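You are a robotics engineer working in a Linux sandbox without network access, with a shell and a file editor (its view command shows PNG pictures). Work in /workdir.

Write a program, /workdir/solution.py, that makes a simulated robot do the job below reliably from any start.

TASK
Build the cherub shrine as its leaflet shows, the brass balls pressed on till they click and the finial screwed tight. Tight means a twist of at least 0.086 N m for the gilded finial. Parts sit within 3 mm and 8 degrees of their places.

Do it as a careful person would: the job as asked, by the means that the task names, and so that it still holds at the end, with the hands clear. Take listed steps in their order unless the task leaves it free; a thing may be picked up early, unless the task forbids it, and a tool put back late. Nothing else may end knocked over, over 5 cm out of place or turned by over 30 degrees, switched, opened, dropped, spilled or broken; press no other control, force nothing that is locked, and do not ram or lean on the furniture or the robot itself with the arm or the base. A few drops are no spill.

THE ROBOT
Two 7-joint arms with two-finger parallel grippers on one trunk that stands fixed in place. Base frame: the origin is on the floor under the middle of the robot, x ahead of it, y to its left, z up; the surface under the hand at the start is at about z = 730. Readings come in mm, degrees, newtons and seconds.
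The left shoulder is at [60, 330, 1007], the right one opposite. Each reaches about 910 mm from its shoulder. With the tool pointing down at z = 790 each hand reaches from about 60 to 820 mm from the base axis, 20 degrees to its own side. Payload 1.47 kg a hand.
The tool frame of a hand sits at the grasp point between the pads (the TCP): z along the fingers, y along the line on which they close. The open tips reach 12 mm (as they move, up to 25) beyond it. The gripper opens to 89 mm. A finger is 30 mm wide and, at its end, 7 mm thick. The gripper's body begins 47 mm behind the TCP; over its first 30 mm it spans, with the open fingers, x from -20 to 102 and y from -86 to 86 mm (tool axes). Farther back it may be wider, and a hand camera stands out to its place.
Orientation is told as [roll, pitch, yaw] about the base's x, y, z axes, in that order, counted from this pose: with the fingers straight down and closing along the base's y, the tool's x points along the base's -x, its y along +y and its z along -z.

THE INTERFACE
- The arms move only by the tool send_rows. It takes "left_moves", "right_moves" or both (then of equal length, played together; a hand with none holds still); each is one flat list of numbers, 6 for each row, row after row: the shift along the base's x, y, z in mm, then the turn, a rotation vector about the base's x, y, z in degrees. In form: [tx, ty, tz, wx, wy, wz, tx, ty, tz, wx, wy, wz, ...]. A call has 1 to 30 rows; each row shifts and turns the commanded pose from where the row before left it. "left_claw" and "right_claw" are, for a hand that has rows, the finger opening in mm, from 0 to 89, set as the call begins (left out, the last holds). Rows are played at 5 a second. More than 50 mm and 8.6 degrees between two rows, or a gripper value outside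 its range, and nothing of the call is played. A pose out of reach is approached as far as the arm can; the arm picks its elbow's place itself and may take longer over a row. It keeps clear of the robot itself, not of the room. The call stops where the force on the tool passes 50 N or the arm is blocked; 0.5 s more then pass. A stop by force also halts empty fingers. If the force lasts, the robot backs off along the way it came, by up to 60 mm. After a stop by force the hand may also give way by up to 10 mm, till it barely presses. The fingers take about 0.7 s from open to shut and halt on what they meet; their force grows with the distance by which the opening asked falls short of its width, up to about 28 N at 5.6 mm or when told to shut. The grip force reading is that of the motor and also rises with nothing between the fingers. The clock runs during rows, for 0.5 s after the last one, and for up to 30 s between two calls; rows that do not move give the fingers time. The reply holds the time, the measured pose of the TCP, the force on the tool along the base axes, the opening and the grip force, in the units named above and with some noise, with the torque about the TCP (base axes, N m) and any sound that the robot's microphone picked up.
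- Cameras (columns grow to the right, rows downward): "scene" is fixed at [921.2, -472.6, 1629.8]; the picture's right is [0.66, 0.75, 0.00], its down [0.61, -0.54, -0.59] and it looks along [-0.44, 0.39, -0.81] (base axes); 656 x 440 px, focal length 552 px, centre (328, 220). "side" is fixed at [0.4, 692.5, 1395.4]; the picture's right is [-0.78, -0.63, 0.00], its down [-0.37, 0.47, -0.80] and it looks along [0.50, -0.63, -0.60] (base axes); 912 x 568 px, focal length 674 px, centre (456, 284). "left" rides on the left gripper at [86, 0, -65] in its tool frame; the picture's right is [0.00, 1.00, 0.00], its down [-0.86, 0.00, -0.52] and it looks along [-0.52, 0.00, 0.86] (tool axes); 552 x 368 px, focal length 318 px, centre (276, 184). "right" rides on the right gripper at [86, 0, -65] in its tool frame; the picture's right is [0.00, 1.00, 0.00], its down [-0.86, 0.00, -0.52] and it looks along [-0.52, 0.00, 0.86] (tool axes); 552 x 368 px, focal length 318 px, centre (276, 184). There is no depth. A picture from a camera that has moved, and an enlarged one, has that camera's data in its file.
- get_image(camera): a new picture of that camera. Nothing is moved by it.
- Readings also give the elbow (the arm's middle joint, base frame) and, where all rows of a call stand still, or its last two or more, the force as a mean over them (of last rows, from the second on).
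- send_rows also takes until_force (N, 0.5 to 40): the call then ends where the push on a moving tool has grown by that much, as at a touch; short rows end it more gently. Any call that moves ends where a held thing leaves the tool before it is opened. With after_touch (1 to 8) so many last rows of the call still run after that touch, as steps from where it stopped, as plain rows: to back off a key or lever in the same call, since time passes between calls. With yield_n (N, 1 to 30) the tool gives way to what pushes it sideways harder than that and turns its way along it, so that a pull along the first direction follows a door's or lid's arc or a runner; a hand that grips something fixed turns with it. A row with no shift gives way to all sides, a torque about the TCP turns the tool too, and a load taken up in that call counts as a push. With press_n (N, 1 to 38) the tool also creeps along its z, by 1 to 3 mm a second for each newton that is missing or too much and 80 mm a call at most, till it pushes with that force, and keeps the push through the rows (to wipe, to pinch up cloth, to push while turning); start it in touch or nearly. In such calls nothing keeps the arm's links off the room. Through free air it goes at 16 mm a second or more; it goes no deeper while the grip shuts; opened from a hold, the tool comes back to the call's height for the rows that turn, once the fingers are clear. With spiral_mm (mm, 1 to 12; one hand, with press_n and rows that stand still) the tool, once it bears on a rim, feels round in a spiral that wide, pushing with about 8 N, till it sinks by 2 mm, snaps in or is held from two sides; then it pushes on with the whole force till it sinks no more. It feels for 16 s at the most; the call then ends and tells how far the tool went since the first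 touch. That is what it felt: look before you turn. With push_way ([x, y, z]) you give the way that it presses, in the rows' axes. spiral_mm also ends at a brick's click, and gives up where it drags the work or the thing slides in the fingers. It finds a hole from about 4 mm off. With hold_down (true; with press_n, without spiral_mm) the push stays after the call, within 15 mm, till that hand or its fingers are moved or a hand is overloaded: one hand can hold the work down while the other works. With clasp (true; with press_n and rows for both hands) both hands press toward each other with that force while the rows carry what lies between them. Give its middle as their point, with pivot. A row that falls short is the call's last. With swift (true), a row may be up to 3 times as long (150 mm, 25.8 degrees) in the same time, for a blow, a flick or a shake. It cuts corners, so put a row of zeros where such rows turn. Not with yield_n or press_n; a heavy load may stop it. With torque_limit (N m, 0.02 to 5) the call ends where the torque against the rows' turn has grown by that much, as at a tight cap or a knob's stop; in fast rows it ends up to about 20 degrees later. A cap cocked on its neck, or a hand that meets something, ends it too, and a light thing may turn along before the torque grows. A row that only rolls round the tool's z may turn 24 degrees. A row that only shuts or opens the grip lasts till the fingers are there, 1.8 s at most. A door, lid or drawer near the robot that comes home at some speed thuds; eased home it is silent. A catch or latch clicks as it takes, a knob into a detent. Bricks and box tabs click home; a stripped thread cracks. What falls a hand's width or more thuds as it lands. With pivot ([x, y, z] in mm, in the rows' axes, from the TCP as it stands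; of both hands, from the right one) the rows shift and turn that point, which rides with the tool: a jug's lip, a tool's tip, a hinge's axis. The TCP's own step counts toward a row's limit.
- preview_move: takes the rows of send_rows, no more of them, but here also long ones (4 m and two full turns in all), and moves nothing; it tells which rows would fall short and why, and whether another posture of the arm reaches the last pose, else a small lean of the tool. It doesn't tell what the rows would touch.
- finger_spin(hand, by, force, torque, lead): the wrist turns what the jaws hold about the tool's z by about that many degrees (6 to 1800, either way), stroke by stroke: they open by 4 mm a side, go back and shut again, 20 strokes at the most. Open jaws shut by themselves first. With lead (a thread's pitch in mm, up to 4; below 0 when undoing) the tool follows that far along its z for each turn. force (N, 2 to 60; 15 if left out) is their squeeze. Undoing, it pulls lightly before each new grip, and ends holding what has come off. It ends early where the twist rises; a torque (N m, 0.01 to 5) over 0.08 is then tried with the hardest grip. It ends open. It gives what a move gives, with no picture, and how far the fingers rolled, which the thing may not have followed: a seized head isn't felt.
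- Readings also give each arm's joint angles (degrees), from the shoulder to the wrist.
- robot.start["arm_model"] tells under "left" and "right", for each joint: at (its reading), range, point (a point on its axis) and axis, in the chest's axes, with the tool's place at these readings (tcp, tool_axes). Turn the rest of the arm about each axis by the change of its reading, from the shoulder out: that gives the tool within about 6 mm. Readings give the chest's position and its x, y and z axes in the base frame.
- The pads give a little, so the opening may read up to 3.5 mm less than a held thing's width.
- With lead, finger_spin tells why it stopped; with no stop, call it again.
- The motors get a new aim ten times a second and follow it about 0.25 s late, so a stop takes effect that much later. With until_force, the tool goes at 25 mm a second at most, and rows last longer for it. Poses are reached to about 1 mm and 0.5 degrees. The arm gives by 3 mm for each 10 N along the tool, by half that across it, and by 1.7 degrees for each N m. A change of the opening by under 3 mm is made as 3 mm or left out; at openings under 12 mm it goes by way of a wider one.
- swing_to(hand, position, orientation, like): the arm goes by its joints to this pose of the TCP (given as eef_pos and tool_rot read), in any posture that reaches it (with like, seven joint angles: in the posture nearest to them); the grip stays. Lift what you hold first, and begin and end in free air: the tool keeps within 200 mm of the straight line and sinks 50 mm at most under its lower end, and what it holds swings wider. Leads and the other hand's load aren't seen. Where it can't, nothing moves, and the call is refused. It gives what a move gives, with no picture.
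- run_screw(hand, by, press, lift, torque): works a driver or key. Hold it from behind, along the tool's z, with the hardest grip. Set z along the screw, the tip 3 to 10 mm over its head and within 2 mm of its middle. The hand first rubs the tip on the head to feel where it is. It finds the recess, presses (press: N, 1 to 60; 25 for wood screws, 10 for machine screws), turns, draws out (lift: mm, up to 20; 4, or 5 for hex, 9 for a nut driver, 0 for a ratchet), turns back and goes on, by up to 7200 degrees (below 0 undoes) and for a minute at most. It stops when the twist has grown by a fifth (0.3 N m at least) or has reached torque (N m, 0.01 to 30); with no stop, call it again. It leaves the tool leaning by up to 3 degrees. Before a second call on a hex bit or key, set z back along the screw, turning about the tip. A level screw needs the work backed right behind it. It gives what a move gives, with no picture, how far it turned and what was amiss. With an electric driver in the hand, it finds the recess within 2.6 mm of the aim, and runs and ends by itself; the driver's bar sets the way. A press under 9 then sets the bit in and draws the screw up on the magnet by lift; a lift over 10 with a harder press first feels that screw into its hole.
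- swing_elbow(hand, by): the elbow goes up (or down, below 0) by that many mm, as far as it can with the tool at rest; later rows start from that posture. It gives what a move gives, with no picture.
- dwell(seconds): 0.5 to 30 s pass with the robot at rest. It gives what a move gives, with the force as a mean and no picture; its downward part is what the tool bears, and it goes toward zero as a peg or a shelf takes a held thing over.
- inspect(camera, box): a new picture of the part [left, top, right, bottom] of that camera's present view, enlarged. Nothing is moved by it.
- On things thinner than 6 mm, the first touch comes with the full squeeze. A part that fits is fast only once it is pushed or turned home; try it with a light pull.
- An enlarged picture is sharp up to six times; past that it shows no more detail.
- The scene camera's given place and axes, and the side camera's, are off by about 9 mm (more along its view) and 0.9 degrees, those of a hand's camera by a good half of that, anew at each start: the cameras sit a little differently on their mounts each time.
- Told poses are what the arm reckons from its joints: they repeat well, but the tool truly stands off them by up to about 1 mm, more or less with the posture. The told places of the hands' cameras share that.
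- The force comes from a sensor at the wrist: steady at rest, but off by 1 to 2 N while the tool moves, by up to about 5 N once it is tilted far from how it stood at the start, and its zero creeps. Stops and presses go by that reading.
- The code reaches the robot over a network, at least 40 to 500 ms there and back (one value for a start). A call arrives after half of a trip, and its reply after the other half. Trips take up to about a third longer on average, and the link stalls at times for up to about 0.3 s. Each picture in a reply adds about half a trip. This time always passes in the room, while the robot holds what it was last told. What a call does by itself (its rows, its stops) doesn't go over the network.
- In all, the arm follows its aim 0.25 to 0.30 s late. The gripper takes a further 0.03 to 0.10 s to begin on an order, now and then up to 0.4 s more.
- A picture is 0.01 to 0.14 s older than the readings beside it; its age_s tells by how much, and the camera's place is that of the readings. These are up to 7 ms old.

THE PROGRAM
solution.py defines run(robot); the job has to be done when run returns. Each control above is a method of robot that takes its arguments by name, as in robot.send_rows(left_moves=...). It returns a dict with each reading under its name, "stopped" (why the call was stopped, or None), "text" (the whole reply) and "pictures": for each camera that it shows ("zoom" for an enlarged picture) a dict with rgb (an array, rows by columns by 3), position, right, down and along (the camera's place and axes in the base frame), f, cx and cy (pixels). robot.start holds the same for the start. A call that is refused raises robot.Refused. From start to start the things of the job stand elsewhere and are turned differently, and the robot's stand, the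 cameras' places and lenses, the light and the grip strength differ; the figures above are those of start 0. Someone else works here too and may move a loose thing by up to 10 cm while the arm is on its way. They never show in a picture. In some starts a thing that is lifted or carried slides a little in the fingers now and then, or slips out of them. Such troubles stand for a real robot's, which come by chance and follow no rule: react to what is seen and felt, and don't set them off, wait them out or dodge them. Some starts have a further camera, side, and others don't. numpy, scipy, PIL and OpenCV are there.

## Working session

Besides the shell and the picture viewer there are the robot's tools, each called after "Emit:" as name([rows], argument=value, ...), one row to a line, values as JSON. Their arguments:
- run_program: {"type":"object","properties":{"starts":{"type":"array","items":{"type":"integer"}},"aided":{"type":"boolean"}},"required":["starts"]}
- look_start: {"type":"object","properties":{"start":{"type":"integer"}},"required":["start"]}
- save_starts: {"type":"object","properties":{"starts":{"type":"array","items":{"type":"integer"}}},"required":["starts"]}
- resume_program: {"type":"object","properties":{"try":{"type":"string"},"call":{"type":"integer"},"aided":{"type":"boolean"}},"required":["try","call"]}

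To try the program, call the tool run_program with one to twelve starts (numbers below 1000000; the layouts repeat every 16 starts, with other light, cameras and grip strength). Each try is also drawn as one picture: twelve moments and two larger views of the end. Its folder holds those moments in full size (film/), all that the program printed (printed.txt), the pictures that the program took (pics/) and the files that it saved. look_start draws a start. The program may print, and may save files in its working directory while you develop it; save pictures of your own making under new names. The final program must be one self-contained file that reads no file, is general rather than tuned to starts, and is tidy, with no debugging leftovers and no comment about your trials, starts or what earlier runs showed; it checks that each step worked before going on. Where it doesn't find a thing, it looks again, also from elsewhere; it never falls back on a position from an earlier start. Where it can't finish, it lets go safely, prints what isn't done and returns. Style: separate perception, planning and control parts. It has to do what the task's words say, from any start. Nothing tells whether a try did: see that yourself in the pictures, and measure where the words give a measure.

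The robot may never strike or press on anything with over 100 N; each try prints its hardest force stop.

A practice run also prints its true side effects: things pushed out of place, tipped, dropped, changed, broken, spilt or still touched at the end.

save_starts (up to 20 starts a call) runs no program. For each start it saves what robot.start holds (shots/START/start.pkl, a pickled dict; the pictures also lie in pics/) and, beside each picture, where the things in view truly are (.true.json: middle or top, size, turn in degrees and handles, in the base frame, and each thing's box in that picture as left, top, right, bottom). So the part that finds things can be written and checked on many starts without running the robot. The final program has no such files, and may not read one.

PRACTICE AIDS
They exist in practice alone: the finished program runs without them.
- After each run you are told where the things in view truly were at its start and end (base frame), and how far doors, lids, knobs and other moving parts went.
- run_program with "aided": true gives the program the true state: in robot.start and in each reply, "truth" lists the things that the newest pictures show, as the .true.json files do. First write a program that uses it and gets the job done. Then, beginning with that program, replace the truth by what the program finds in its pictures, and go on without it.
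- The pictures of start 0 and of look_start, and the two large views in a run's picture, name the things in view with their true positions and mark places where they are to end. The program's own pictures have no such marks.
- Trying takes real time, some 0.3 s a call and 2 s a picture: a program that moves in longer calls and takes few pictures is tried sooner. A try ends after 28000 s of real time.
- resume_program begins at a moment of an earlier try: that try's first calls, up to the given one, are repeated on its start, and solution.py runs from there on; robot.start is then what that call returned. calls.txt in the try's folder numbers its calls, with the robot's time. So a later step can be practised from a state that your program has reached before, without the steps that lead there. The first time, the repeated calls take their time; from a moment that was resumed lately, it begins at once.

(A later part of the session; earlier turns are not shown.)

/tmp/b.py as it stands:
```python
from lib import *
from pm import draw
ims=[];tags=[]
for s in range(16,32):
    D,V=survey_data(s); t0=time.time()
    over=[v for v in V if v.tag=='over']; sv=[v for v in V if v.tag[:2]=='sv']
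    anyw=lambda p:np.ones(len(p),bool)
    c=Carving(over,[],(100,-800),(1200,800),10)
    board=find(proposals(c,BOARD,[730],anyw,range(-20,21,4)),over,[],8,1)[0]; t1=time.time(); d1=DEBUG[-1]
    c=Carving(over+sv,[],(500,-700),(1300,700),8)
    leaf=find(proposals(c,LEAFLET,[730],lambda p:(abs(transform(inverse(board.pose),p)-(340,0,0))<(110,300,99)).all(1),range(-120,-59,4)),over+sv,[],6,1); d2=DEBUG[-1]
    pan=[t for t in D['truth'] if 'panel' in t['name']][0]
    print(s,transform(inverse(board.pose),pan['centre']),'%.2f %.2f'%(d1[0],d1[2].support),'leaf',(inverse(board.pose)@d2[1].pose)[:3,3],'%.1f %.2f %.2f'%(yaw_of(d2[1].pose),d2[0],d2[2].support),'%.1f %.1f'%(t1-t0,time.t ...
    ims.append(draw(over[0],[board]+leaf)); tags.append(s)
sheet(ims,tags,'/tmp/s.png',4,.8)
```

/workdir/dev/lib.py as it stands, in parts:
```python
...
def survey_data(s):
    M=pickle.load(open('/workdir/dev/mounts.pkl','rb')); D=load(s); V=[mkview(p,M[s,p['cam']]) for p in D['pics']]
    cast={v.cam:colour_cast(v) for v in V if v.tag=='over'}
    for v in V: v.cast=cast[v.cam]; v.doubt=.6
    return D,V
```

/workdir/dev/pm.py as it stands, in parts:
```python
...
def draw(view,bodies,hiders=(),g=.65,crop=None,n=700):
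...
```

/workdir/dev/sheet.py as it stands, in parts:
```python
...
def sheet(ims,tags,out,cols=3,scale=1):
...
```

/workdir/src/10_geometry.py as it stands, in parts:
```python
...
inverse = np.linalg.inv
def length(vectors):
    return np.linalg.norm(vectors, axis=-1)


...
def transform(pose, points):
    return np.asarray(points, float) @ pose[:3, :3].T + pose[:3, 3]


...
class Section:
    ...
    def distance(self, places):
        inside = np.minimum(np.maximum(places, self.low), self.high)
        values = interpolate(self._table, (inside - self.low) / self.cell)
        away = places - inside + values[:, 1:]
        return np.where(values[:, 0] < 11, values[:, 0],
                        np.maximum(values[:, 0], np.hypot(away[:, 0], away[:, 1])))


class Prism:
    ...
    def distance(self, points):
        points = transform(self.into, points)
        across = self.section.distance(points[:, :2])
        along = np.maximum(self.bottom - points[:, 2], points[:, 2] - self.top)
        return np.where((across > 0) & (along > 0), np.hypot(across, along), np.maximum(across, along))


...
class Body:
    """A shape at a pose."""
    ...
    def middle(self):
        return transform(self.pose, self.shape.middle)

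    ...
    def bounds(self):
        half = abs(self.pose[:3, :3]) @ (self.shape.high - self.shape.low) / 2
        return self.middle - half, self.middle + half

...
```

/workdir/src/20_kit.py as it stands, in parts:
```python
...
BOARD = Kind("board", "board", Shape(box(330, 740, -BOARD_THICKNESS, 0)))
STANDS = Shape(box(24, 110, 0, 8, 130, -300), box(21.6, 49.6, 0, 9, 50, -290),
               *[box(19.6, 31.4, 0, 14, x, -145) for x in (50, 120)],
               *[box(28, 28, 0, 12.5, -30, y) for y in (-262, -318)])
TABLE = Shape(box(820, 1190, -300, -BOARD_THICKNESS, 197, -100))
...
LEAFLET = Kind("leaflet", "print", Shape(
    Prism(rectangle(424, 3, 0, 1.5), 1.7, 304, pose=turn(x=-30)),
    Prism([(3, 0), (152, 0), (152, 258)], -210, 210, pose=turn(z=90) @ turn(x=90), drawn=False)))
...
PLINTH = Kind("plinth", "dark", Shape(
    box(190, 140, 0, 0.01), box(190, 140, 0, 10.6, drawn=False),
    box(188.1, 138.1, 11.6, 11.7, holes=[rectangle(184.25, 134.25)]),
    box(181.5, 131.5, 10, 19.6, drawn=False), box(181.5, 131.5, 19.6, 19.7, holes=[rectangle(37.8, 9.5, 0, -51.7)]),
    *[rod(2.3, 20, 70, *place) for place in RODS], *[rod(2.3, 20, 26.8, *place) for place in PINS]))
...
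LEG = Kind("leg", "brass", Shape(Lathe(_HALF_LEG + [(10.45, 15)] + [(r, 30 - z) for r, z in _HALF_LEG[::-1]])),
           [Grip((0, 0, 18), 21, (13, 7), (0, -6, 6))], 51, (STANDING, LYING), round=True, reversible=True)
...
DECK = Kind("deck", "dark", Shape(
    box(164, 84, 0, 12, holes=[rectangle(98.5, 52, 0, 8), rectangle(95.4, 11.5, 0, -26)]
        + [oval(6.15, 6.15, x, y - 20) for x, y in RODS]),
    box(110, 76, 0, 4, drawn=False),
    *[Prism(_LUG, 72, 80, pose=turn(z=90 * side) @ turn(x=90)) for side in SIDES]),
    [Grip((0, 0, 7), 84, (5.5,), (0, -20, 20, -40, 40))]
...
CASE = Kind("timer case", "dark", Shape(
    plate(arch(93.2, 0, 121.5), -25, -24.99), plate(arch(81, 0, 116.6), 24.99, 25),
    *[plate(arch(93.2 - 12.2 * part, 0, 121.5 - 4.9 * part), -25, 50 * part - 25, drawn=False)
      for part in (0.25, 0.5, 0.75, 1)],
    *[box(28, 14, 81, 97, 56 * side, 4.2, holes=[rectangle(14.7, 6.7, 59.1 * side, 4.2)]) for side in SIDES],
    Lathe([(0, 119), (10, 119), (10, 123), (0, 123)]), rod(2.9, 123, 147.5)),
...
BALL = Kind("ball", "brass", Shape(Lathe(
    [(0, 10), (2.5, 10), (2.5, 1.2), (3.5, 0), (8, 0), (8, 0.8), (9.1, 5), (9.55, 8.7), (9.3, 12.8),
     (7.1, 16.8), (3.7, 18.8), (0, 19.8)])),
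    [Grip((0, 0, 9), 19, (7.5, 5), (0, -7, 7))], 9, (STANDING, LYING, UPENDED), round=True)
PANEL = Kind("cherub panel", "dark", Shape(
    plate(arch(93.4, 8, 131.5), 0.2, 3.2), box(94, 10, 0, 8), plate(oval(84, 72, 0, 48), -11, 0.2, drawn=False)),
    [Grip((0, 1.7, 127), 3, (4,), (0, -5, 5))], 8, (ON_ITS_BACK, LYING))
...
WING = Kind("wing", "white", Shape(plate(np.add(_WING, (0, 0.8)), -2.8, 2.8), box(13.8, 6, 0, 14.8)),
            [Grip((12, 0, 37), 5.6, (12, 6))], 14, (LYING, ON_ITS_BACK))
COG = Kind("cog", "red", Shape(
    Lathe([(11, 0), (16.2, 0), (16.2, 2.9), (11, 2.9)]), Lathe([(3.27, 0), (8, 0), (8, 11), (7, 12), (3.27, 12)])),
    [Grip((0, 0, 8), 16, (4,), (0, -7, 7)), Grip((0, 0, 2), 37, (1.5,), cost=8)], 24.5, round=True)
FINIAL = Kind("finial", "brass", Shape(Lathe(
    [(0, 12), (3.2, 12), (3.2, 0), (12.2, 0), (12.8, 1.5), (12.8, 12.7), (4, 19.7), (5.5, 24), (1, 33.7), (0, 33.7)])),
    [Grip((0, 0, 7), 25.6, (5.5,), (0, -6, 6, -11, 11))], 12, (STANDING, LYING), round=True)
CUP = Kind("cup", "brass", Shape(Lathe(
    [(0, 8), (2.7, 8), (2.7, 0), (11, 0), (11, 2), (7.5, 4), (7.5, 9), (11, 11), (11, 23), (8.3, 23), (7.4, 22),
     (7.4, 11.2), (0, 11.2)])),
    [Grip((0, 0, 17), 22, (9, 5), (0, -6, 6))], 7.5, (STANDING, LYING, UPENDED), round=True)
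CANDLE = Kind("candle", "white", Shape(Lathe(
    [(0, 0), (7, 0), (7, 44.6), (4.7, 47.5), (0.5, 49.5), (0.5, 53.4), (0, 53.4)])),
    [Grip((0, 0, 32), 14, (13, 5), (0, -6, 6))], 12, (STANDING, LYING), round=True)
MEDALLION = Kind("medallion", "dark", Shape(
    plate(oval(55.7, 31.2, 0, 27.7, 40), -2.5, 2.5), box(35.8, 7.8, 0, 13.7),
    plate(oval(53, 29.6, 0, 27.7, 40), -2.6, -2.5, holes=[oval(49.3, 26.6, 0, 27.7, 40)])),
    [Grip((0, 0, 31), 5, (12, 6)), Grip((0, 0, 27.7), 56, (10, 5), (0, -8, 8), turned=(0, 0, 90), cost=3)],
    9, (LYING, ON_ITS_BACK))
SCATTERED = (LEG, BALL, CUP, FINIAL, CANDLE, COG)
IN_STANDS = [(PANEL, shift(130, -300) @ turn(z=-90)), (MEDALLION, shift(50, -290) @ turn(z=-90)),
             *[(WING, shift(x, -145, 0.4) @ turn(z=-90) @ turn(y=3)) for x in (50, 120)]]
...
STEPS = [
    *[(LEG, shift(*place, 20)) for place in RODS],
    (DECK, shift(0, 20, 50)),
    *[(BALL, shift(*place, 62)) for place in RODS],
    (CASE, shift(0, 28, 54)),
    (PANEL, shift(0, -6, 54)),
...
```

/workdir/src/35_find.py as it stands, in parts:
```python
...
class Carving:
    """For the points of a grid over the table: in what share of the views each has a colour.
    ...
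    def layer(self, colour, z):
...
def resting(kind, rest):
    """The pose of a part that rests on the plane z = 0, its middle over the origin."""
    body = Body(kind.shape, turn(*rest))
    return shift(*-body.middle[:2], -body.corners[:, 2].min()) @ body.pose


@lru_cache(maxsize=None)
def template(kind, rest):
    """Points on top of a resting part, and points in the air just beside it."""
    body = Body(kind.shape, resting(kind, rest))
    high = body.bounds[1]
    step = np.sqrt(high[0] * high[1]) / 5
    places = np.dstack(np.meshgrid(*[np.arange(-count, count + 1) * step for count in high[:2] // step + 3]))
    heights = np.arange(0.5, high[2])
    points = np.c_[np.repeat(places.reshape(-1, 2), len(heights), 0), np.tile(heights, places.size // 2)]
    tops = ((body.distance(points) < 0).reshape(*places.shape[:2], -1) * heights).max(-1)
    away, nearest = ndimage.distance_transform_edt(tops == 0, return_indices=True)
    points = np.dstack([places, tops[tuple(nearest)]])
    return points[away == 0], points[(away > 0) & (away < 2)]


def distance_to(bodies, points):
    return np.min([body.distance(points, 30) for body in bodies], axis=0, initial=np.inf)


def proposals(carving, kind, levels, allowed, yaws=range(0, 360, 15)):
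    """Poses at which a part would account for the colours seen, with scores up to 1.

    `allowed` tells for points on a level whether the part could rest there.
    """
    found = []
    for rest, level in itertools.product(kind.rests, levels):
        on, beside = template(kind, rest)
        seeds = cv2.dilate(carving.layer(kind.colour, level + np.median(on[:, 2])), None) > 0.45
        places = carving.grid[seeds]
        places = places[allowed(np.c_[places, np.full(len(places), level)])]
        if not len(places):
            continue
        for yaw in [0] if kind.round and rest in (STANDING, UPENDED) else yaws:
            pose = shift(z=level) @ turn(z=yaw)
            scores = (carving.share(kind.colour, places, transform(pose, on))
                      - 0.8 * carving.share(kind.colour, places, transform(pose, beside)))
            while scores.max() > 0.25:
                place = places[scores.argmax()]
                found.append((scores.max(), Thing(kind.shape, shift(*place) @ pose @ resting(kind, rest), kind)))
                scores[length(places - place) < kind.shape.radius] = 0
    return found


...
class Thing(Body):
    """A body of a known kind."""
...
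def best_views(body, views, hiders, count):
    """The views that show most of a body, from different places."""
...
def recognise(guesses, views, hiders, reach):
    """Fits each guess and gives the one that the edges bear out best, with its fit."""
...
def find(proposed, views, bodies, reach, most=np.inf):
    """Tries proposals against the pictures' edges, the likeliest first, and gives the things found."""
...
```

View /workdir/start0/pics/000_scene.png

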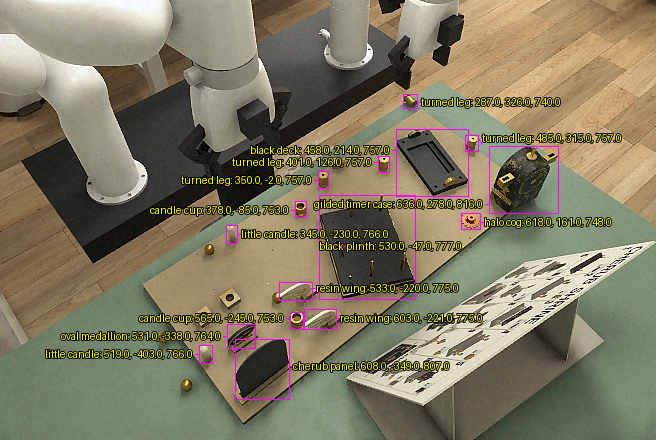

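```bash
cd /workdir/dev; cat sheet.py; grep -n "def draw" -A16 pm.py; cat > /tmp/x.py <<'E'
from lib import *
ims=[];tags=[]
for s in (16,17,20,27):
    D,V=survey_data(s)
    for v in V:
        if v.tag=='over': ims.append(v.rgb); tags.append(f'{s}{v.cam}')
sheet(ims,tags,'/tmp/s.png',4,.8)
E
python3 - < /tmp/x.py
```

```text
import pickle,sys,re,numpy as np,cv2
def sheet(ims,tags,out,cols=3,scale=1):
    h=max(i.shape[0] for i in ims); w=max(i.shape[1] for i in ims)
    rows=(len(ims)+cols-1)//cols
    M=np.zeros((rows*h,cols*w,3),np.uint8)
    for k,(im,t) in enumerate(zip(ims,tags)):
        im=np.ascontiguousarray(im).copy()
        if im.ndim==2: im=cv2.cvtColor(im,cv2.COLOR_GRAY2RGB)
        cv2.putText(im,str(t),(3,14),0,0.5,(0,0,0),3); cv2.putText(im,str(t),(3,14),0,0.5,(255,255,0),1)
        M[(k//cols)*h:(k//cols)*h+im.shape[0],(k%cols)*w:(k%cols)*w+im.shape[1]]=im
    if scale!=1: M=cv2.resize(M,None,fx=scale,fy=scale,interpolation=cv2.INTER_AREA if scale<1 else cv2.INTER_CUBIC)
    cv2.imwrite(out,M[...,::-1])
def gam(im,g): return (255*(im/255.)**g).astype(np.uint8)
if __name__=='__main__':
    P=pickle.load(open(sys.argv[1]+'/data.pkl','rb'))
    P=[p for p in P if re.match(sys.argv[2],p['tag'])]
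    a=sys.argv[3:]+[None]*3
    sheet([gam(p['rgb'][::-1,::-1],float(a[2] or 1)) for p in P],[p['tag'] for p in P],'/tmp/s.png',int(a[0] or 3),float(a[1] or 1))
51:def draw(view,bodies,hiders=(),g=.65,crop=None,n=700):
52-    im=gam(view.rgb,g); k=1; o=np.zeros(2)
53-    if crop:
54-        uv=view.project(np.concatenate([b.corners for b in bodies])); lo,hi=np.maximum(uv.min(0),0),np.minimum(uv.max(0),im.shape[1::-1]); c=(lo+hi)/2
55-        k=min(crop[0]/(hi-lo+16)[0],crop[1]/(hi-lo+16)[1]); o=np.array(crop)/2-k*c
56-        im=cv2.warpAffine(im,np.c_[k*np.eye(2),o],crop,flags=cv2.INTER_CUBIC)
57-    for b in bodies:
58-        t=Trace(b,view,[x for x in list(bodies)+list(hiders) if x is not b],n); t.search(b.pose,.25); s=t.support(b.pose)
59-        for u,q in zip(view.project(t.origins)*k+o,s):
60-            u=np.round(u).astype(int)
61-            if 0<=u[0]<im.shape[1] and 0<=u[1]<im.shape[0]: im[u[1],u[0]]=(0,60,255) if q>.4 else (255,0,0)
62-    return im[::-1,::-1]
63-def joint(items,free_cam=False,spreads=(1.2,.8,.6,.4,.3,.25,.2,.2,.2),n=900,dsig=1.5):
64-    """items: dict(fn,dims,free,pose,slack,views,hiders)"""
65-    views=list({id(v):v for it in items for v in it['views']}.values()); drift={id(v):np.zeros(3) for v in views}; cams=sorted({v.cam for v in views})
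66-    idx={};sig=[];N=0
67-    def add(k,s):
```

View /tmp/s.png

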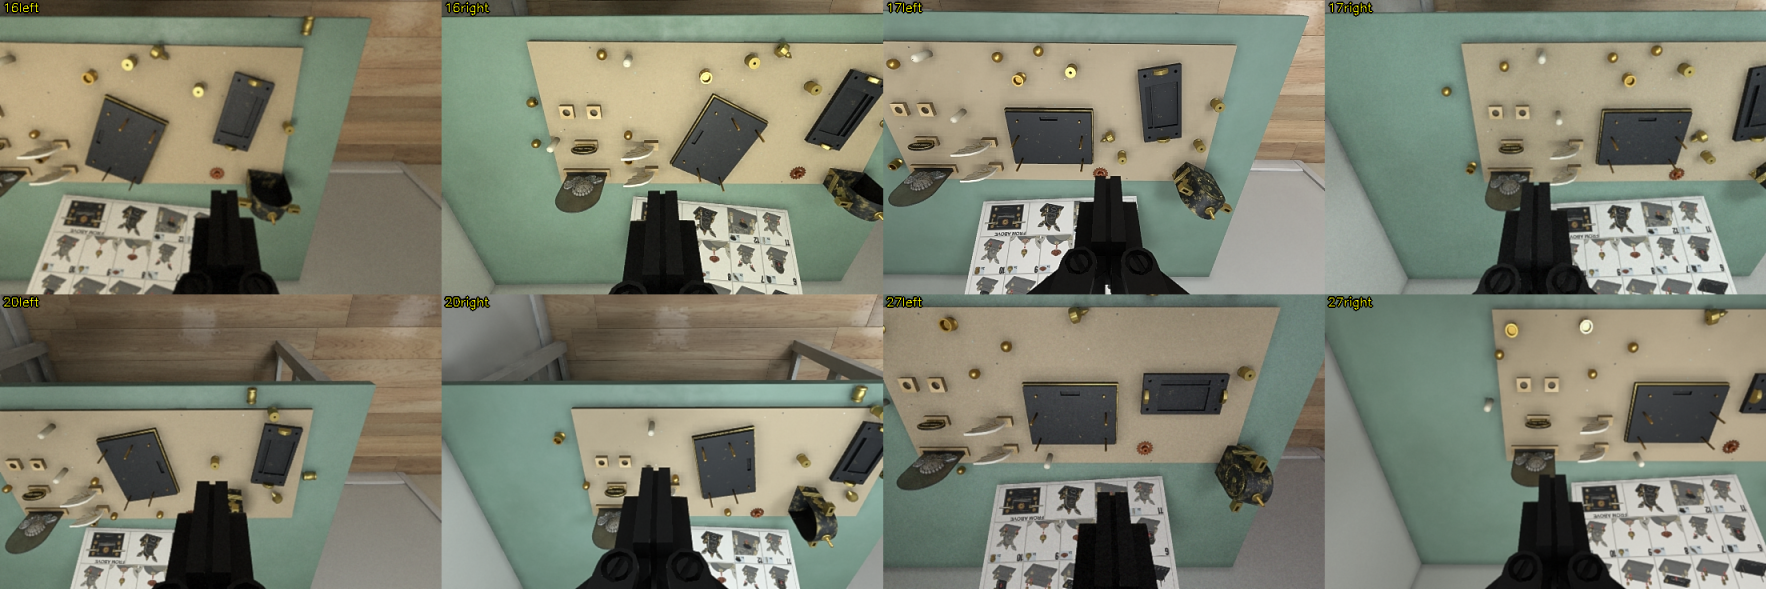

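```bash
cd /workdir; python3 - <<'E'
import re
p='src/35_find.py'; s=open(p).read()
a=s.index('@lru_cache(maxsize=None)\ndef template'); b=s.index('def distance_to')
s=s[:a]+'''@lru_cache(maxsize=None)
def template(kind, rest):
    """Points on top of a resting part, near its outline, and points in the air just beside it."""
    body = Body(kind.shape, resting(kind, rest))
    high = body.bounds[1]
    step = 0.7 * (high[0] * high[1]) ** 0.25
    places = np.dstack(np.meshgrid(*[np.arange(-count, count + 1) * step for count in high[:2] // step + 3]))
    points = np.c_[places.reshape(-1, 2), np.full(places.size // 2, high[2])]
    falling = np.arange(len(points))
    while len(falling):
        room = body.distance(points[falling])
        points[falling, 2] -= np.maximum(room, 0) + 0.5
        falling = falling[(room > 0) & (points[falling, 2] > 0)]
    tops = points[:, 2].reshape(places.shape[:2])
    away, nearest = ndimage.distance_transform_edt(tops <= 0, return_indices=True)
    within = ndimage.distance_transform_edt(tops > 0)
    points = np.dstack([places, tops[tuple(nearest)]])
    return [np.random.default_rng(0).permutation(points[(depth > 0) & (depth < most)])[:70]
            for depth, most in ((within, 3), (away, 2))]


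'''+s[b:]
open(p,'w').write(s)
E
cd dev; python3 - < /tmp/b.py
```

```text
16 [ 125.59 -415.11   65.3 ] 0.53 0.58 leaf [ 236.79 -102.7   -10.07] -97.5 0.38 0.92 0.2 0.5
17 [ 125.32 -415.61   65.12] 0.56 0.61 leaf [ 233.93 -118.45  -10.11] -86.5 0.46 0.89 0.1 0.4
18 [ 125.75 -418.94   65.19] 0.54 0.63 leaf [ 231.87 -136.64  -11.  ] -89.9 0.40 0.87 0.1 0.4
19 [ 126.58 -415.03   64.84] 0.53 0.56 leaf [ 216.23 -110.57  -11.39] -89.6 0.45 0.95 0.1 0.4
20 [ 127.87 -342.26   64.84] 0.60 0.65 leaf [218.98 -55.43 -11.01] -93.0 0.39 0.87 0.1 0.4
21 [ 128.89 -336.51   64.85] 0.58 0.51 leaf [188.25 -37.06 -10.47] -90.0 0.41 0.77 0.1 0.4
22 [ 126.61 -366.38   65.52] 0.52 0.52 leaf [220.31 -11.37 -10.92] -89.3 0.39 0.88 0.1 0.3
23 [ 125.54 -348.12   65.17] 0.52 0.69 leaf [203.39 -59.23 -10.52] -85.8 0.44 0.89 0.2 0.5
24 [ 127.13 -415.4    65.56] 0.55 0.59 leaf [231.29 -50.15 -10.95] -84.7 0.41 0.88 0.2 0.4
25 [ 127.54 -439.58   65.38] 0.54 0.54 leaf [ 238.17 -171.62  -10.47] -85.0 0.43 0.93 0.1 0.4
26 [ 125.65 -418.42   65.14] 0.54 0.63 leaf [ 187.16 -118.76  -10.31] -89.9 0.44 0.86 0.1 0.4
27 [ 127.7  -392.76   65.5 ] 0.53 0.63 leaf [225.14 -91.51 -10.35] -86.1 0.41 0.89 0.1 0.4
28 [ 124.68 -365.64   64.99] 0.59 0.55 leaf [237.37 -66.03 -10.29] -102.8 0.48 0.89 0.1 0.4
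29 [ 125.9  -301.05   65.05] 0.72 0.74 leaf [192.75 -29.84  -9.86] -89.9 0.42 0.89 0.1 0.4
30 [ 126.47 -299.34   65.32] 0.61 0.56 leaf [231.58  -2.68 -10.4 ] -95.7 0.39 0.91 0.1 0.4
31 [ 128.04 -361.67   65.12] 0.60 0.64 leaf [226.88 -92.26 -10.64] -81.8 0.41 0.92 0.1 0.4
```

```bash
cd /workdir; python3 - <<'E'
p='src/35_find.py'; s=open(p).read()
s=s.replace('''        seeds = cv2.dilate(carving.layer(kind.colour, level + np.median(on[:, 2])), None) > 0.45
''','''        patch = int(kind.shape.radius / carving.cell) | 1
        seeds = cv2.blur(carving.layer(kind.colour, level + np.median(on[:, 2])), (patch, patch)) > 0.33
''')
open(p,'w').write(s)
E
cd dev; python3 - < /tmp/b.py
```

```text
16 [ 125.78 -299.36   65.22] 0.67 0.69 leaf [236.85  13.09 -10.15] -97.5 0.38 0.92 0.1 0.6
17 [ 125.32 -299.83   65.14] 0.76 0.75 leaf [233.93  -2.67 -10.09] -86.5 0.46 0.89 0.1 0.4
18 [ 125.92 -299.37   65.08] 0.70 0.75 leaf [231.91 -17.01 -11.11] -89.9 0.40 0.87 0.1 0.4
19 [ 126.58 -299.76   64.62] 0.78 0.76 leaf [216.53   4.62 -11.62] -89.6 0.45 0.95 0.1 0.4
20 [ 127.85 -299.07   64.84] 0.77 0.83 leaf [218.93 -12.23 -11.02] -93.0 0.39 0.87 0.1 0.3
21 [ 128.81 -299.66   64.9 ] 0.74 0.68 leaf [188.3   -0.23 -10.42] -90.0 0.41 0.77 0.1 0.4
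22 [ 126.42 -300.31   65.53] 0.71 0.69 leaf [220.35  54.63 -10.91] -89.3 0.39 0.88 0.1 0.4
23 [ 125.44 -300.17   65.13] 0.72 0.82 leaf [203.37 -11.3  -10.56] -85.8 0.44 0.89 0.1 0.4
24 [ 127.26 -299.57   65.52] 0.78 0.76 leaf [231.28  65.71 -10.98] -84.7 0.41 0.88 0.1 0.3
25 [ 127.15 -299.74   65.37] 0.81 0.80 leaf [238.08 -31.89 -10.47] -85.0 0.43 0.93 0.1 0.4
26 [ 125.61 -301.18   65.16] 0.74 0.78 leaf [187.15  -1.52 -10.3 ] -89.9 0.44 0.86 0.1 0.4
27 [ 127.66 -300.77   65.49] 0.81 0.81 leaf [225.14   0.46 -10.36] -86.1 0.41 0.89 0.1 0.4
28 [ 124.88 -301.1    64.82] 0.74 0.75 leaf [237.58  -1.5  -10.46] -102.8 0.48 0.89 0.1 0.4
29 [ 125.9  -301.05   65.05] 0.72 0.74 leaf [192.75 -29.84  -9.86] -89.9 0.42 0.89 0.1 0.4
30 [ 126.47 -299.34   65.32] 0.61 0.56 leaf [231.58  -2.68 -10.4 ] -95.7 0.39 0.91 0.1 0.4
31 [ 127.94 -301.38   65.12] 0.81 0.78 leaf [226.83 -31.99 -10.64] -81.8 0.41 0.92 0.1 0.4
```

View /tmp/s.png

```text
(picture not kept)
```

```bash
cd /workdir/dev; cat > t_find.py <<'E'
from lib import *
from pm import draw
NAMES={'turned leg':LEG,'black deck':DECK,'black plinth':PLINTH,'gilded timer case':CASE,'halo cog':COG,'candle cup':CUP,'little candle':CANDLE,'resin wing':WING,'oval medallion':MEDALLION,'cherub panel':PANEL}
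ims=[];tags=[];W={}
SS=[int(a) for a in os.environ.get('S','').split()] or range(16,32)
for s in SS:
    D,V=survey_data(s); t0=time.time(); DEBUG.clear()
    over=[v for v in V if v.tag=='over']; sv=[v for v in V if v.tag[:2]=='sv']
    anyw=lambda p:np.ones(len(p),bool)
    c=Carving(over,[],(100,-800),(1200,800),10)
    board=find(proposals(c,BOARD,[730],anyw,range(-20,21,4)),over,[],8,1)[0]
    c=Carving(over+sv,[],(500,-700),(1300,700),8)
    leaf=find(proposals(c,LEAFLET,[730],lambda p:(abs(transform(inverse(board.pose),p)-(340,0,0))<(110,300,99)).all(1),range(-120,-59,4)),over+sv,[],6,1)[0]
    table=Body(TABLE,board.pose); stands=Body(STANDS,board.pose)
    known=[leaf]; racked=[]
    for kind,pose in IN_STANDS:
        g=Thing(kind.shape,board.pose@pose,kind); sh=best_views(g,sv,known+[stands],4)
        t,r=recognise([g],sh,known+[stands],4); racked.append(t); DEBUG.append((0,t,r,1,sh))
    known+=racked
    def allowed(p): return (abs(distance_to([table,board],p))<3)&(distance_to(known,p+(0,0,3))>0)
    lo,hi=table.bounds; t1=time.time()
    c=Carving(over+sv,known,lo[:2]-40,hi[:2]+(-200,80),4)
    big=find(sum([proposals(c,k,[730,742],allowed,range(0,360,10)) for k in (PLINTH,DECK,CASE)],[]),sv,known,5)
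    known+=big; t2=time.time()
    c=Carving(over+sv,known,lo[:2]-40,hi[:2]+(-200,80),2)
    small=find(sum([proposals(c,k,[730,742],allowed,range(0,360,20)) for k in SCATTERED],[]),sv,known+[stands],2.5)
    t3=time.time(); things=racked+big+small
    print('==',s,'%.1f %.1f %.1f'%(t1-t0,t2-t1,t3-t2),{k.name:n for k in (PLINTH,DECK,CASE)+SCATTERED if (n:=sum(t.kind is k for t in things)-max(1,sum(x is k for x,_ in STEPS)))})
    W[s]=dict(board=board.pose,leaf=leaf.pose,things=[(t.kind.name,t.pose) for t in things])
    for top,t,r,n,sh in DEBUG[2:]:
        tr=min(D['truth'],key=lambda x:length((x['centre']-t.middle)[:2])); d=t.middle-tr['centre']
        near=length(d[:2])<15; bad=(t not in things) or r.support<.5 or (near and (NAMES[tr['name']] is not t.kind or length(d)>3)) or (not near and t.kind not in (BALL,FINIAL))
        if bad or os.environ.get('ALL'):
            print('  ',len(ims),t.kind.name,'' if t in things else 'REJ',t.middle.round(),'up %.1f top %.2f sup %.2f n%d'%(t.pose[2,2],top,r.support,n),(tr['name'],d.round(1)) if near else '')
            if sh: ims.append(draw(sh[0],[t],known[:1]+[stands],crop=(170,150),n=300)); tags.append(f'{len(ims)-1} {s} {t.kind.name}')
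pickle.dump(W,open('/tmp/W.pkl','wb'))
if ims: sheet(ims,tags,'/tmp/s.png',10,1)
E
S="16 19" ALL=1 python3 t_find.py
```

```text
== 16 1.0 6.6 6.1 {'timer case': -1, 'leg': -1, 'cup': -1, 'finial': -1, 'candle': -1, 'cog': -1}
   0 cherub panel  [ 608. -349.  808.] up 1.0 top 0.00 sup 0.65 n1 ('cherub panel', array([0.4, 0. , 0.6]))
   1 medallion  [ 531. -338.  764.] up 1.0 top 0.00 sup 0.69 n1 ('oval medallion', array([-0. , -0.3, -0.1]))
   2 wing  [ 533. -219.  774.] up 1.0 top 0.00 sup 0.63 n1 ('resin wing', array([-0.4,  0.6, -0.9]))
   3 wing  [ 602. -220.  774.] up 1.0 top 0.00 sup 0.71 n1 ('resin wing', array([-1.2,  1.2, -0.9]))
   4 plinth  [533. -47. 767.] up 1.0 top 0.66 sup 0.57 n4 ('black plinth', array([  2.9,   0.2, -10.4]))
   5 deck  [459. 213. 757.] up 1.0 top 0.50 sup 0.68 n6 ('black deck', array([ 1.2, -0.5, -0.2]))
   6 timer case REJ [636. 277. 816.] up 1.0 top 0.44 sup 0.29 n6 ('gilded timer case', array([ 0.5, -1.3,  0.2]))
   7 deck REJ [694. 355. 745.] up 1.0 top 0.33 sup 0.05 n1 
   8 deck REJ [ 276. -106.  745.] up 1.0 top 0.32 sup 0.14 n4 
   9 timer case REJ [ 899. -645.  804.] up 1.0 top 0.29 sup 0.05 n3 
   10 timer case REJ [408. 179. 755.] up 0.0 top 0.29 sup 0.05 n2 
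   11 deck REJ [552. 211. 745.] up 1.0 top 0.28 sup 0.03 n1 
   12 timer case REJ [ 897. -737.  755.] up -0.0 top 0.26 sup 0.13 n2 
   13 deck REJ [407. 274. 745.] up 1.0 top 0.26 sup 0.12 n1 
   14 ball  [ 338. -279.  751.] up -0.1 top 0.75 sup 0.50 n9 
   15 ball  [ 434. -439.  740.] up -0.1 top 0.70 sup 0.60 n8 
   16 ball  [ 532. -455.  739.] up 1.0 top 0.68 sup 0.83 n6 
   17 ball  [ 506. -244.  751.] up 0.1 top 0.66 sup 0.47 n13 
   18 leg  [486. 314. 757.] up 1.0 top 0.62 sup 0.62 n14 ('turned leg', array([ 0.7, -0.7, -0. ]))
   19 finial REJ [336.  57. 755.] up -0.1 top 0.61 sup 0.39 n15 
   20 leg  [351.  -2. 757.] up 1.0 top 0.60 sup 0.64 n14 ('turned leg', array([ 0.8, -0.3,  0.1]))
   21 leg  [402. 125. 757.] up 1.0 top 0.59 sup 0.69 n14 ('turned leg', array([ 0.5, -0.8,  0.1]))
   22 candle  [ 519. -403.  768.] up 1.0 top 0.58 sup 0.56 n1 ('little candle', array([-0.1, -0.5,  2.4]))
   23 cup  [ 565. -245.  754.] up 1.0 top 0.57 sup 0.69 n15 ('candle cup', array([0.2, 0.2, 0.7]))
   24 leg REJ [288. 326. 740.] up -0.0 top 0.55 sup 0.39 n13 ('turned leg', array([ 1. , -0.5,  0.4]))
   25 ball REJ [279. 327. 740.] up -0.1 top 0.55 sup 0.18 n11 ('turned leg', array([-8.1,  1. , -0.4]))
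   26 finial REJ [493. 310. 755.] up -0.0 top 0.55 sup 0.15 n2 ('turned leg', array([ 8.2, -5.1, -2.4]))
   27 ball REJ [378. -86. 740.] up 0.2 top 0.54 sup 0.37 n15 ('candle cup', array([  0.1,  -0.7, -13.2]))
   28 finial REJ [ 557. -244.  743.] up -0.0 top 0.51 sup 0.12 n3 ('candle cup', array([ -7.8,   1.2, -10.1]))
   29 finial REJ [ 329. -287.  743.] up -0.1 top 0.49 sup 0.21 n4 
   30 finial REJ [394. 121. 743.] up 0.0 top 0.47 sup 0.00 n3 ('turned leg', array([ -6.7,  -4.6, -14.2]))
   30 finial REJ [358.  -7. 743.] up 0.0 top 0.46 sup 0.00 n1 ('turned leg', array([  8.3,  -4.6, -14.2]))
   30 finial REJ [ 330. -283.  743.] up 0.0 top 0.45 sup 0.00 n2 
   30 candle REJ [ 358. -723.  757.] up 1.0 top 0.44 sup 0.02 n1 
   31 finial REJ [ 335. -270.  755.] up -0.0 top 0.43 sup 0.13 n1 
   32 finial REJ [287. 312. 743.] up 0.0 top 0.42 sup 0.18 n2 ('turned leg', array([ -0.2, -13.8,   2.8]))
   33 finial REJ [ 426. -431.  742.] up -0.0 top 0.42 sup 0.18 n4 
   34 ball REJ [ 566. -242.  751.] up 1.0 top 0.38 sup 0.53 n4 ('candle cup', array([ 0.9,  3. , -1.6]))
   35 cog REJ [618. 161. 748.] up 1.0 top 0.38 sup 0.26 n1 ('halo cog', array([-0.1, -0.4,  0.2]))
   36 candle REJ [ 730. -748.  757.] up 1.0 top 0.38 sup 0.05 n1 
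   37 finial REJ [ 526. -454.  743.] up 0.1 top 0.37 sup 0.19 n5 
   38 candle REJ [ 556. -746.  737.] up -0.0 top 0.37 sup 0.23 n2 
   39 candle REJ [ 398. -722.  757.] up 1.0 top 0.35 sup 0.01 n1 
   40 candle REJ [ 647. -726.  757.] up 1.0 top 0.35 sup 0.01 n1 
   41 candle REJ [ 530. -720.  757.] up 1.0 top 0.35 sup 0.02 n1 
   42 finial REJ [ 537. -446.  743.] up -0.0 top 0.35 sup 0.09 n1 
   43 candle REJ [ 565. -719.  757.] up 1.0 top 0.35 sup 0.01 n1 
   44 candle REJ [ 680. -726.  757.] up 1.0 top 0.33 sup 0.01 n1 
   45 candle REJ [ 355. -747.  737.] up 0.0 top 0.32 sup 0.26 n1 
   46 candle REJ [ 682. -747.  737.] up -0.0 top 0.31 sup 0.27 n3 
   47 candle REJ [ 596. -727.  757.] up 1.0 top 0.31 sup 0.02 n1 
   48 candle REJ [ 427. -721.  757.] up 1.0 top 0.31 sup 0.01 n1 
   49 candle REJ [ 457. -724.  757.] up 1.0 top 0.31 sup 0.01 n1 
   50 candle REJ [ 484. -721.  757.] up 1.0 top 0.31 sup 0.01 n1 
   51 candle REJ [ 585. -747.  737.] up -0.0 top 0.31 sup 0.31 n2 
   52 candle REJ [ 433. -747.  737.] up 0.0 top 0.31 sup 0.23 n2 
   53 ball REJ [773. 432. 739.] up 0.2 top 0.31 sup 0.25 n7 
   54 ball REJ [353.  -1. 752.] up 1.0 top 0.30 sup 0.60 n2 ('turned leg', array([ 2.8,  1.3, -5.4]))
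   55 candle REJ [ 759. -749.  757.] up 1.0 top 0.30 sup 0.05 n1 
   56 candle REJ [ 509. -746.  737.] up 0.0 top 0.30 sup 0.23 n2 
   57 cup REJ [759. 416. 741.] up -1.0 top 0.29 sup 0.07 n3 
   58 finial REJ [ 500. -237.  754.] up -0.0 top 0.29 sup 0.14 n1 
   59 ball REJ [404. 129. 751.] up 0.1 top 0.29 sup 0.27 n2 ('turned leg', array([ 2.9,  2.5, -5.7]))
   60 candle REJ [ 679. -747.  737.] up -0.0 top 0.29 sup 0.25 n2 
   61 candle REJ [ 461. -747.  737.] up 0.0 top 0.29 sup 0.23 n2 
   62 candle REJ [ 391. -747.  737.] up 0.0 top 0.27 sup 0.22 n1 
   63 leg REJ [752. 406. 745.] up 1.0 top 0.25 sup 0.07 n1 
   64 ball REJ [612. 239. 739.] up -1.0 top 0.25 sup 0.11 n2 
   65 candle REJ [ 332. -741.  737.] up -0.0 top 0.25 sup 0.02 n1 
== 19 0.7 8.4 8.4 {'timer case': -1, 'leg': 1, 'ball': 1, 'cup': -1, 'candle': -2, 'cog': -1}
   66 cherub panel  [ 667. -249.  808.] up 1.0 top 0.00 sup 0.42 n1 ('cherub panel', array([0.1, 1.5, 1.5]))
   67 medallion  [ 590. -239.  764.] up 1.0 top 0.00 sup 0.35 n1 ('oval medallion', array([0.4, 0.5, 0.1]))
   68 wing  [ 590. -120.  775.] up 1.0 top 0.00 sup 0.67 n1 ('resin wing', array([-0.4,  2.5,  0.1]))
   69 wing  [ 659. -119.  775.] up 1.0 top 0.00 sup 0.65 n1 ('resin wing', array([-0.9,  2.5,  0.1]))
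   70 plinth  [575.  51. 777.] up 1.0 top 0.78 sup 0.81 n2 ('black plinth', array([-0.4,  0.9,  0.4]))
   71 deck  [494. 417. 758.] up 1.0 top 0.68 sup 0.79 n5 ('black deck', array([-0.8,  0.3,  0.9]))
   72 timer case REJ [783. 349. 755.] up 0.0 top 0.47 sup 0.23 n7 
   73 deck REJ [824. 364. 745.] up 1.0 top 0.41 sup 0.13 n7 
   74 timer case REJ [711. 275. 816.] up 1.0 top 0.38 sup 0.07 n4 
   75 timer case REJ [ 913. -569.  804.] up 1.0 top 0.32 sup 0.06 n3 
   76 deck REJ [503. 325. 745.] up 1.0 top 0.32 sup 0.06 n3 
   77 timer case REJ [497. -19. 804.] up 1.0 top 0.32 sup 0.08 n4 
   78 timer case REJ [671. 322. 816.] up 1.0 top 0.32 sup 0.09 n3 
   79 deck REJ [533. 464. 745.] up 1.0 top 0.31 sup 0.24 n3 
   80 timer case REJ [332. 201. 804.] up 1.0 top 0.29 sup 0.08 n2 
   81 deck REJ [ 333. -350.  745.] up 1.0 top 0.29 sup 0.07 n3 
   82 deck REJ [537. 379. 745.] up 1.0 top 0.29 sup 0.14 n1 
   83 deck REJ [871. 361. 745.] up 1.0 top 0.28 sup 0.11 n2 
   84 deck REJ [ 340. -260.  745.] up 1.0 top 0.27 sup 0.10 n2 
   85 plinth REJ [817. 320. 765.] up 1.0 top 0.27 sup 0.16 n1 
   86 deck REJ [602. 131. 757.] up 1.0 top 0.26 sup 0.04 n1 
   87 plinth REJ [431. 443. 765.] up 1.0 top 0.26 sup 0.02 n1 
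   88 ball  [ 401. -147.  751.] up -1.0 top 0.78 sup 0.52 n7 
   89 ball  [445. -63. 751.] up 0.1 top 0.77 sup 0.57 n7 
   90 ball  [ 547. -367.  739.] up 0.1 top 0.71 sup 0.51 n8 
   91 ball  [618. -72. 751.] up 0.0 top 0.68 sup 0.52 n11 
   92 finial  [414.  98. 754.] up 0.0 top 0.67 sup 0.44 n10 
   93 candle REJ [ 620. -359.  757.] up 1.0 top 0.62 sup 0.09 n1 
   94 leg  [399. 468. 740.] up 0.0 top 0.62 sup 0.52 n14 ('turned leg', array([-0.7,  0.5,  0.4]))
   95 cup  [ 467. -349.  742.] up 1.0 top 0.61 sup 0.61 n14 ('candle cup', array([ 1.1, -0.4, -0.5]))
   96 leg  [403. 362. 757.] up 1.0 top 0.59 sup 0.66 n14 ('turned leg', array([-0.8,  1. , -0. ]))
   97 leg REJ [ 535. -360.  745.] up 1.0 top 0.58 sup 0.29 n3 
   98 candle REJ [ 650. -359.  737.] up 0.1 top 0.55 sup 0.38 n2 ('little candle', array([ 2.9, -5.3, -0. ]))
   99 leg  [346. 111. 741.] up 0.1 top 0.55 sup 0.43 n13 ('turned leg', array([-0.2,  0.8,  0.6]))
   100 leg  [ 484. -220.  745.] up 1.0 top 0.53 sup 0.47 n14 ('candle cup', array([ 2.9, -0.1, -7.8]))
   101 leg  [375. 201. 757.] up 1.0 top 0.52 sup 0.68 n14 ('turned leg', array([-1.1,  0.2, -0.1]))
   102 finial REJ [415. 116. 755.] up 0.0 top 0.51 sup 0.00 n3 
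   102 ball REJ [339. 112. 740.] up 0.0 top 0.50 sup 0.00 n7 ('turned leg', array([-7.3,  1.9, -0.5]))
   102 candle REJ [ 441. -621.  757.] up 1.0 top 0.49 sup 0.02 n1 
   103 finial REJ [ 409. -152.  743.] up 0.0 top 0.49 sup 0.00 n2 
   103 finial REJ [608. -79. 754.] up 0.1 top 0.48 sup 0.18 n4 
   104 finial REJ [397. 368. 743.] up 0.0 top 0.48 sup 0.00 n2 ('turned leg', array([ -7.3,   6.9, -14.2]))
   104 finial REJ [453. -68. 743.] up 0.0 top 0.47 sup 0.00 n2 
   104 ball REJ [842. 326. 740.] up -0.1 top 0.47 sup 0.20 n13 
   105 candle REJ [ 610. -327.  769.] up 1.0 top 0.46 sup 0.05 n1 
   106 ball  [833. 291. 740.] up 0.0 top 0.46 sup 0.64 n10 
   107 finial REJ [615. -80. 755.] up 0.1 top 0.44 sup 0.13 n1 
   108 candle REJ [ 566. -247.  757.] up 1.0 top 0.42 sup 0.03 n1 
   109 candle REJ [ 644. -240.  737.] up -0.0 top 0.42 sup 0.31 n3 
   110 ball REJ [831. 292. 739.] up -1.0 top 0.41 sup 0.00 n4 
   110 candle REJ [ 633. -240.  749.] up -0.0 top 0.40 sup 0.30 n4 
   111 finial REJ [437. -62. 755.] up -0.0 top 0.40 sup 0.12 n3 
   112 finial REJ [ 392. -146.  755.] up 0.0 top 0.39 sup 0.14 n3 
   113 candle REJ [ 819. -244.  737.] up -0.0 top 0.39 sup 0.39 n4 
   114 candle REJ [ 761. -310.  757.] up 1.0 top 0.38 sup 0.00 n1 
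   115 candle REJ [ 492. -624.  757.] up 1.0 top 0.37 sup 0.02 n1 
   116 ball REJ [805. 336. 740.] up 0.4 top 0.37 sup 0.30 n9 
   117 candle REJ [ 773. -238.  757.] up 1.0 top 0.36 sup 0.30 n1 
   118 candle REJ [ 659. -276.  737.] up -0.0 top 0.36 sup 0.02 n4 
   119 candle REJ [ 621. -257.  737.] up -0.0 top 0.35 sup 0.05 n3 
   120 cog REJ [374. 285. 736.] up 1.0 top 0.35 sup 0.29 n1 ('halo cog', array([ -2.1,   4. , -12. ]))
   121 candle REJ [ 795. -320.  737.] up -0.0 top 0.35 sup 0.00 n2 
   122 candle REJ [ 634. -619.  757.] up 1.0 top 0.34 sup 0.02 n1 
   123 candle REJ [ 857. -250.  737.] up 0.0 top 0.34 sup 0.27 n3 
   124 ball REJ [ 495. -224.  740.] up 0.0 top 0.33 sup 0.00 n3 ('candle cup', array([ 13.7,  -4.1, -13.5]))
   124 ball REJ [851. 323. 740.] up 0.2 top 0.33 sup 0.20 n5 
   125 candle REJ [ 691. -620.  757.] up 1.0 top 0.33 sup 0.01 n1 
   126 candle REJ [ 672. -304.  757.] up 1.0 top 0.33 sup 0.00 n3 
   127 ball REJ [669. -92. 739.] up -1.0 top 0.33 sup 0.32 n5 
   128 leg REJ [785. 317. 745.] up 1.0 top 0.33 sup 0.17 n1 
   129 cup REJ [ 458. -343.  742.] up -1.0 top 0.33 sup 0.25 n4 ('candle cup', array([-7.8,  6.2, -0.5]))
   130 leg REJ [816. 292. 745.] up 1.0 top 0.32 sup 0.10 n1 
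   131 candle REJ [ 812. -263.  737.] up -0.0 top 0.32 sup 0.24 n1 
   132 candle REJ [ 468. -638.  757.] up 1.0 top 0.32 sup 0.01 n1 
   133 candle REJ [ 737. -624.  757.] up 1.0 top 0.32 sup 0.01 n1 
   134 candle REJ [ 552. -625.  757.] up 1.0 top 0.32 sup 0.01 n1 
   135 candle REJ [ 785. -623.  757.] up 1.0 top 0.31 sup 0.01 n1 
   136 candle REJ [ 596. -622.  757.] up 1.0 top 0.31 sup 0.01 n1 
   137 candle REJ [ 637. -321.  749.] up -0.0 top 0.30 sup 0.07 n3 
   138 candle REJ [ 938. -642.  757.] up 1.0 top 0.30 sup 0.01 n1 
   139 finial REJ [839. 300. 747.] up 1.0 top 0.29 sup 0.00 n2 
   139 candle REJ [ 900. -261.  737.] up 0.0 top 0.29 sup 0.28 n3 
   140 candle REJ [ 696. -311.  749.] up -0.0 top 0.28 sup 0.16 n2 
   141 candle REJ [ 903. -636.  757.] up 1.0 top 0.28 sup 0.00 n1 
   142 candle REJ [ 662. -624.  757.] up 1.0 top 0.28 sup 0.00 n1 
   143 candle REJ [ 880. -256.  737.] up -0.0 top 0.28 sup 0.28 n1 
   144 candle REJ [ 812. -300.  737.] up 0.0 top 0.28 sup 0.00 n2 
   145 candle REJ [ 528. -307.  749.] up 0.0 top 0.28 sup 0.05 n2 
   146 candle REJ [ 585. -264.  749.] up -0.0 top 0.28 sup 0.03 n1 
   147 candle REJ [ 714. -327.  737.] up -0.0 top 0.28 sup 0.05 n2 
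   148 candle REJ [ 940. -274.  737.] up -0.0 top 0.28 sup 0.30 n3 
   149 candle REJ [ 922. -305.  757.] up 1.0 top 0.27 sup 0.00 n1 
   150 candle REJ [ 863. -634.  757.] up 1.0 top 0.27 sup 0.00 n1 
   151 candle REJ [ 832. -634.  757.] up 1.0 top 0.27 sup 0.01 n1 
   152 candle REJ [ 913. -280.  737.] up -0.0 top 0.27 sup 0.04 n1 
   153 candle REJ [ 781. -272.  757.] up 1.0 top 0.27 sup 0.00 n1 
   154 finial REJ [814. 333. 747.] up 1.0 top 0.26 sup 0.17 n1 
   155 ball REJ [376. 217. 752.] up -0.0 top 0.26 sup 0.12 n1 
   156 candle REJ [ 607. -252.  757.] up 1.0 top 0.26 sup 0.01 n1 
   157 cup REJ [ 477. -356.  741.] up 1.0 top 0.25 sup 0.11 n1 ('candle cup', array([10.5, -6.8, -0.5]))
   158 candle REJ [456. 539. 757.] up 1.0 top 0.25 sup 0.14 n1 
```

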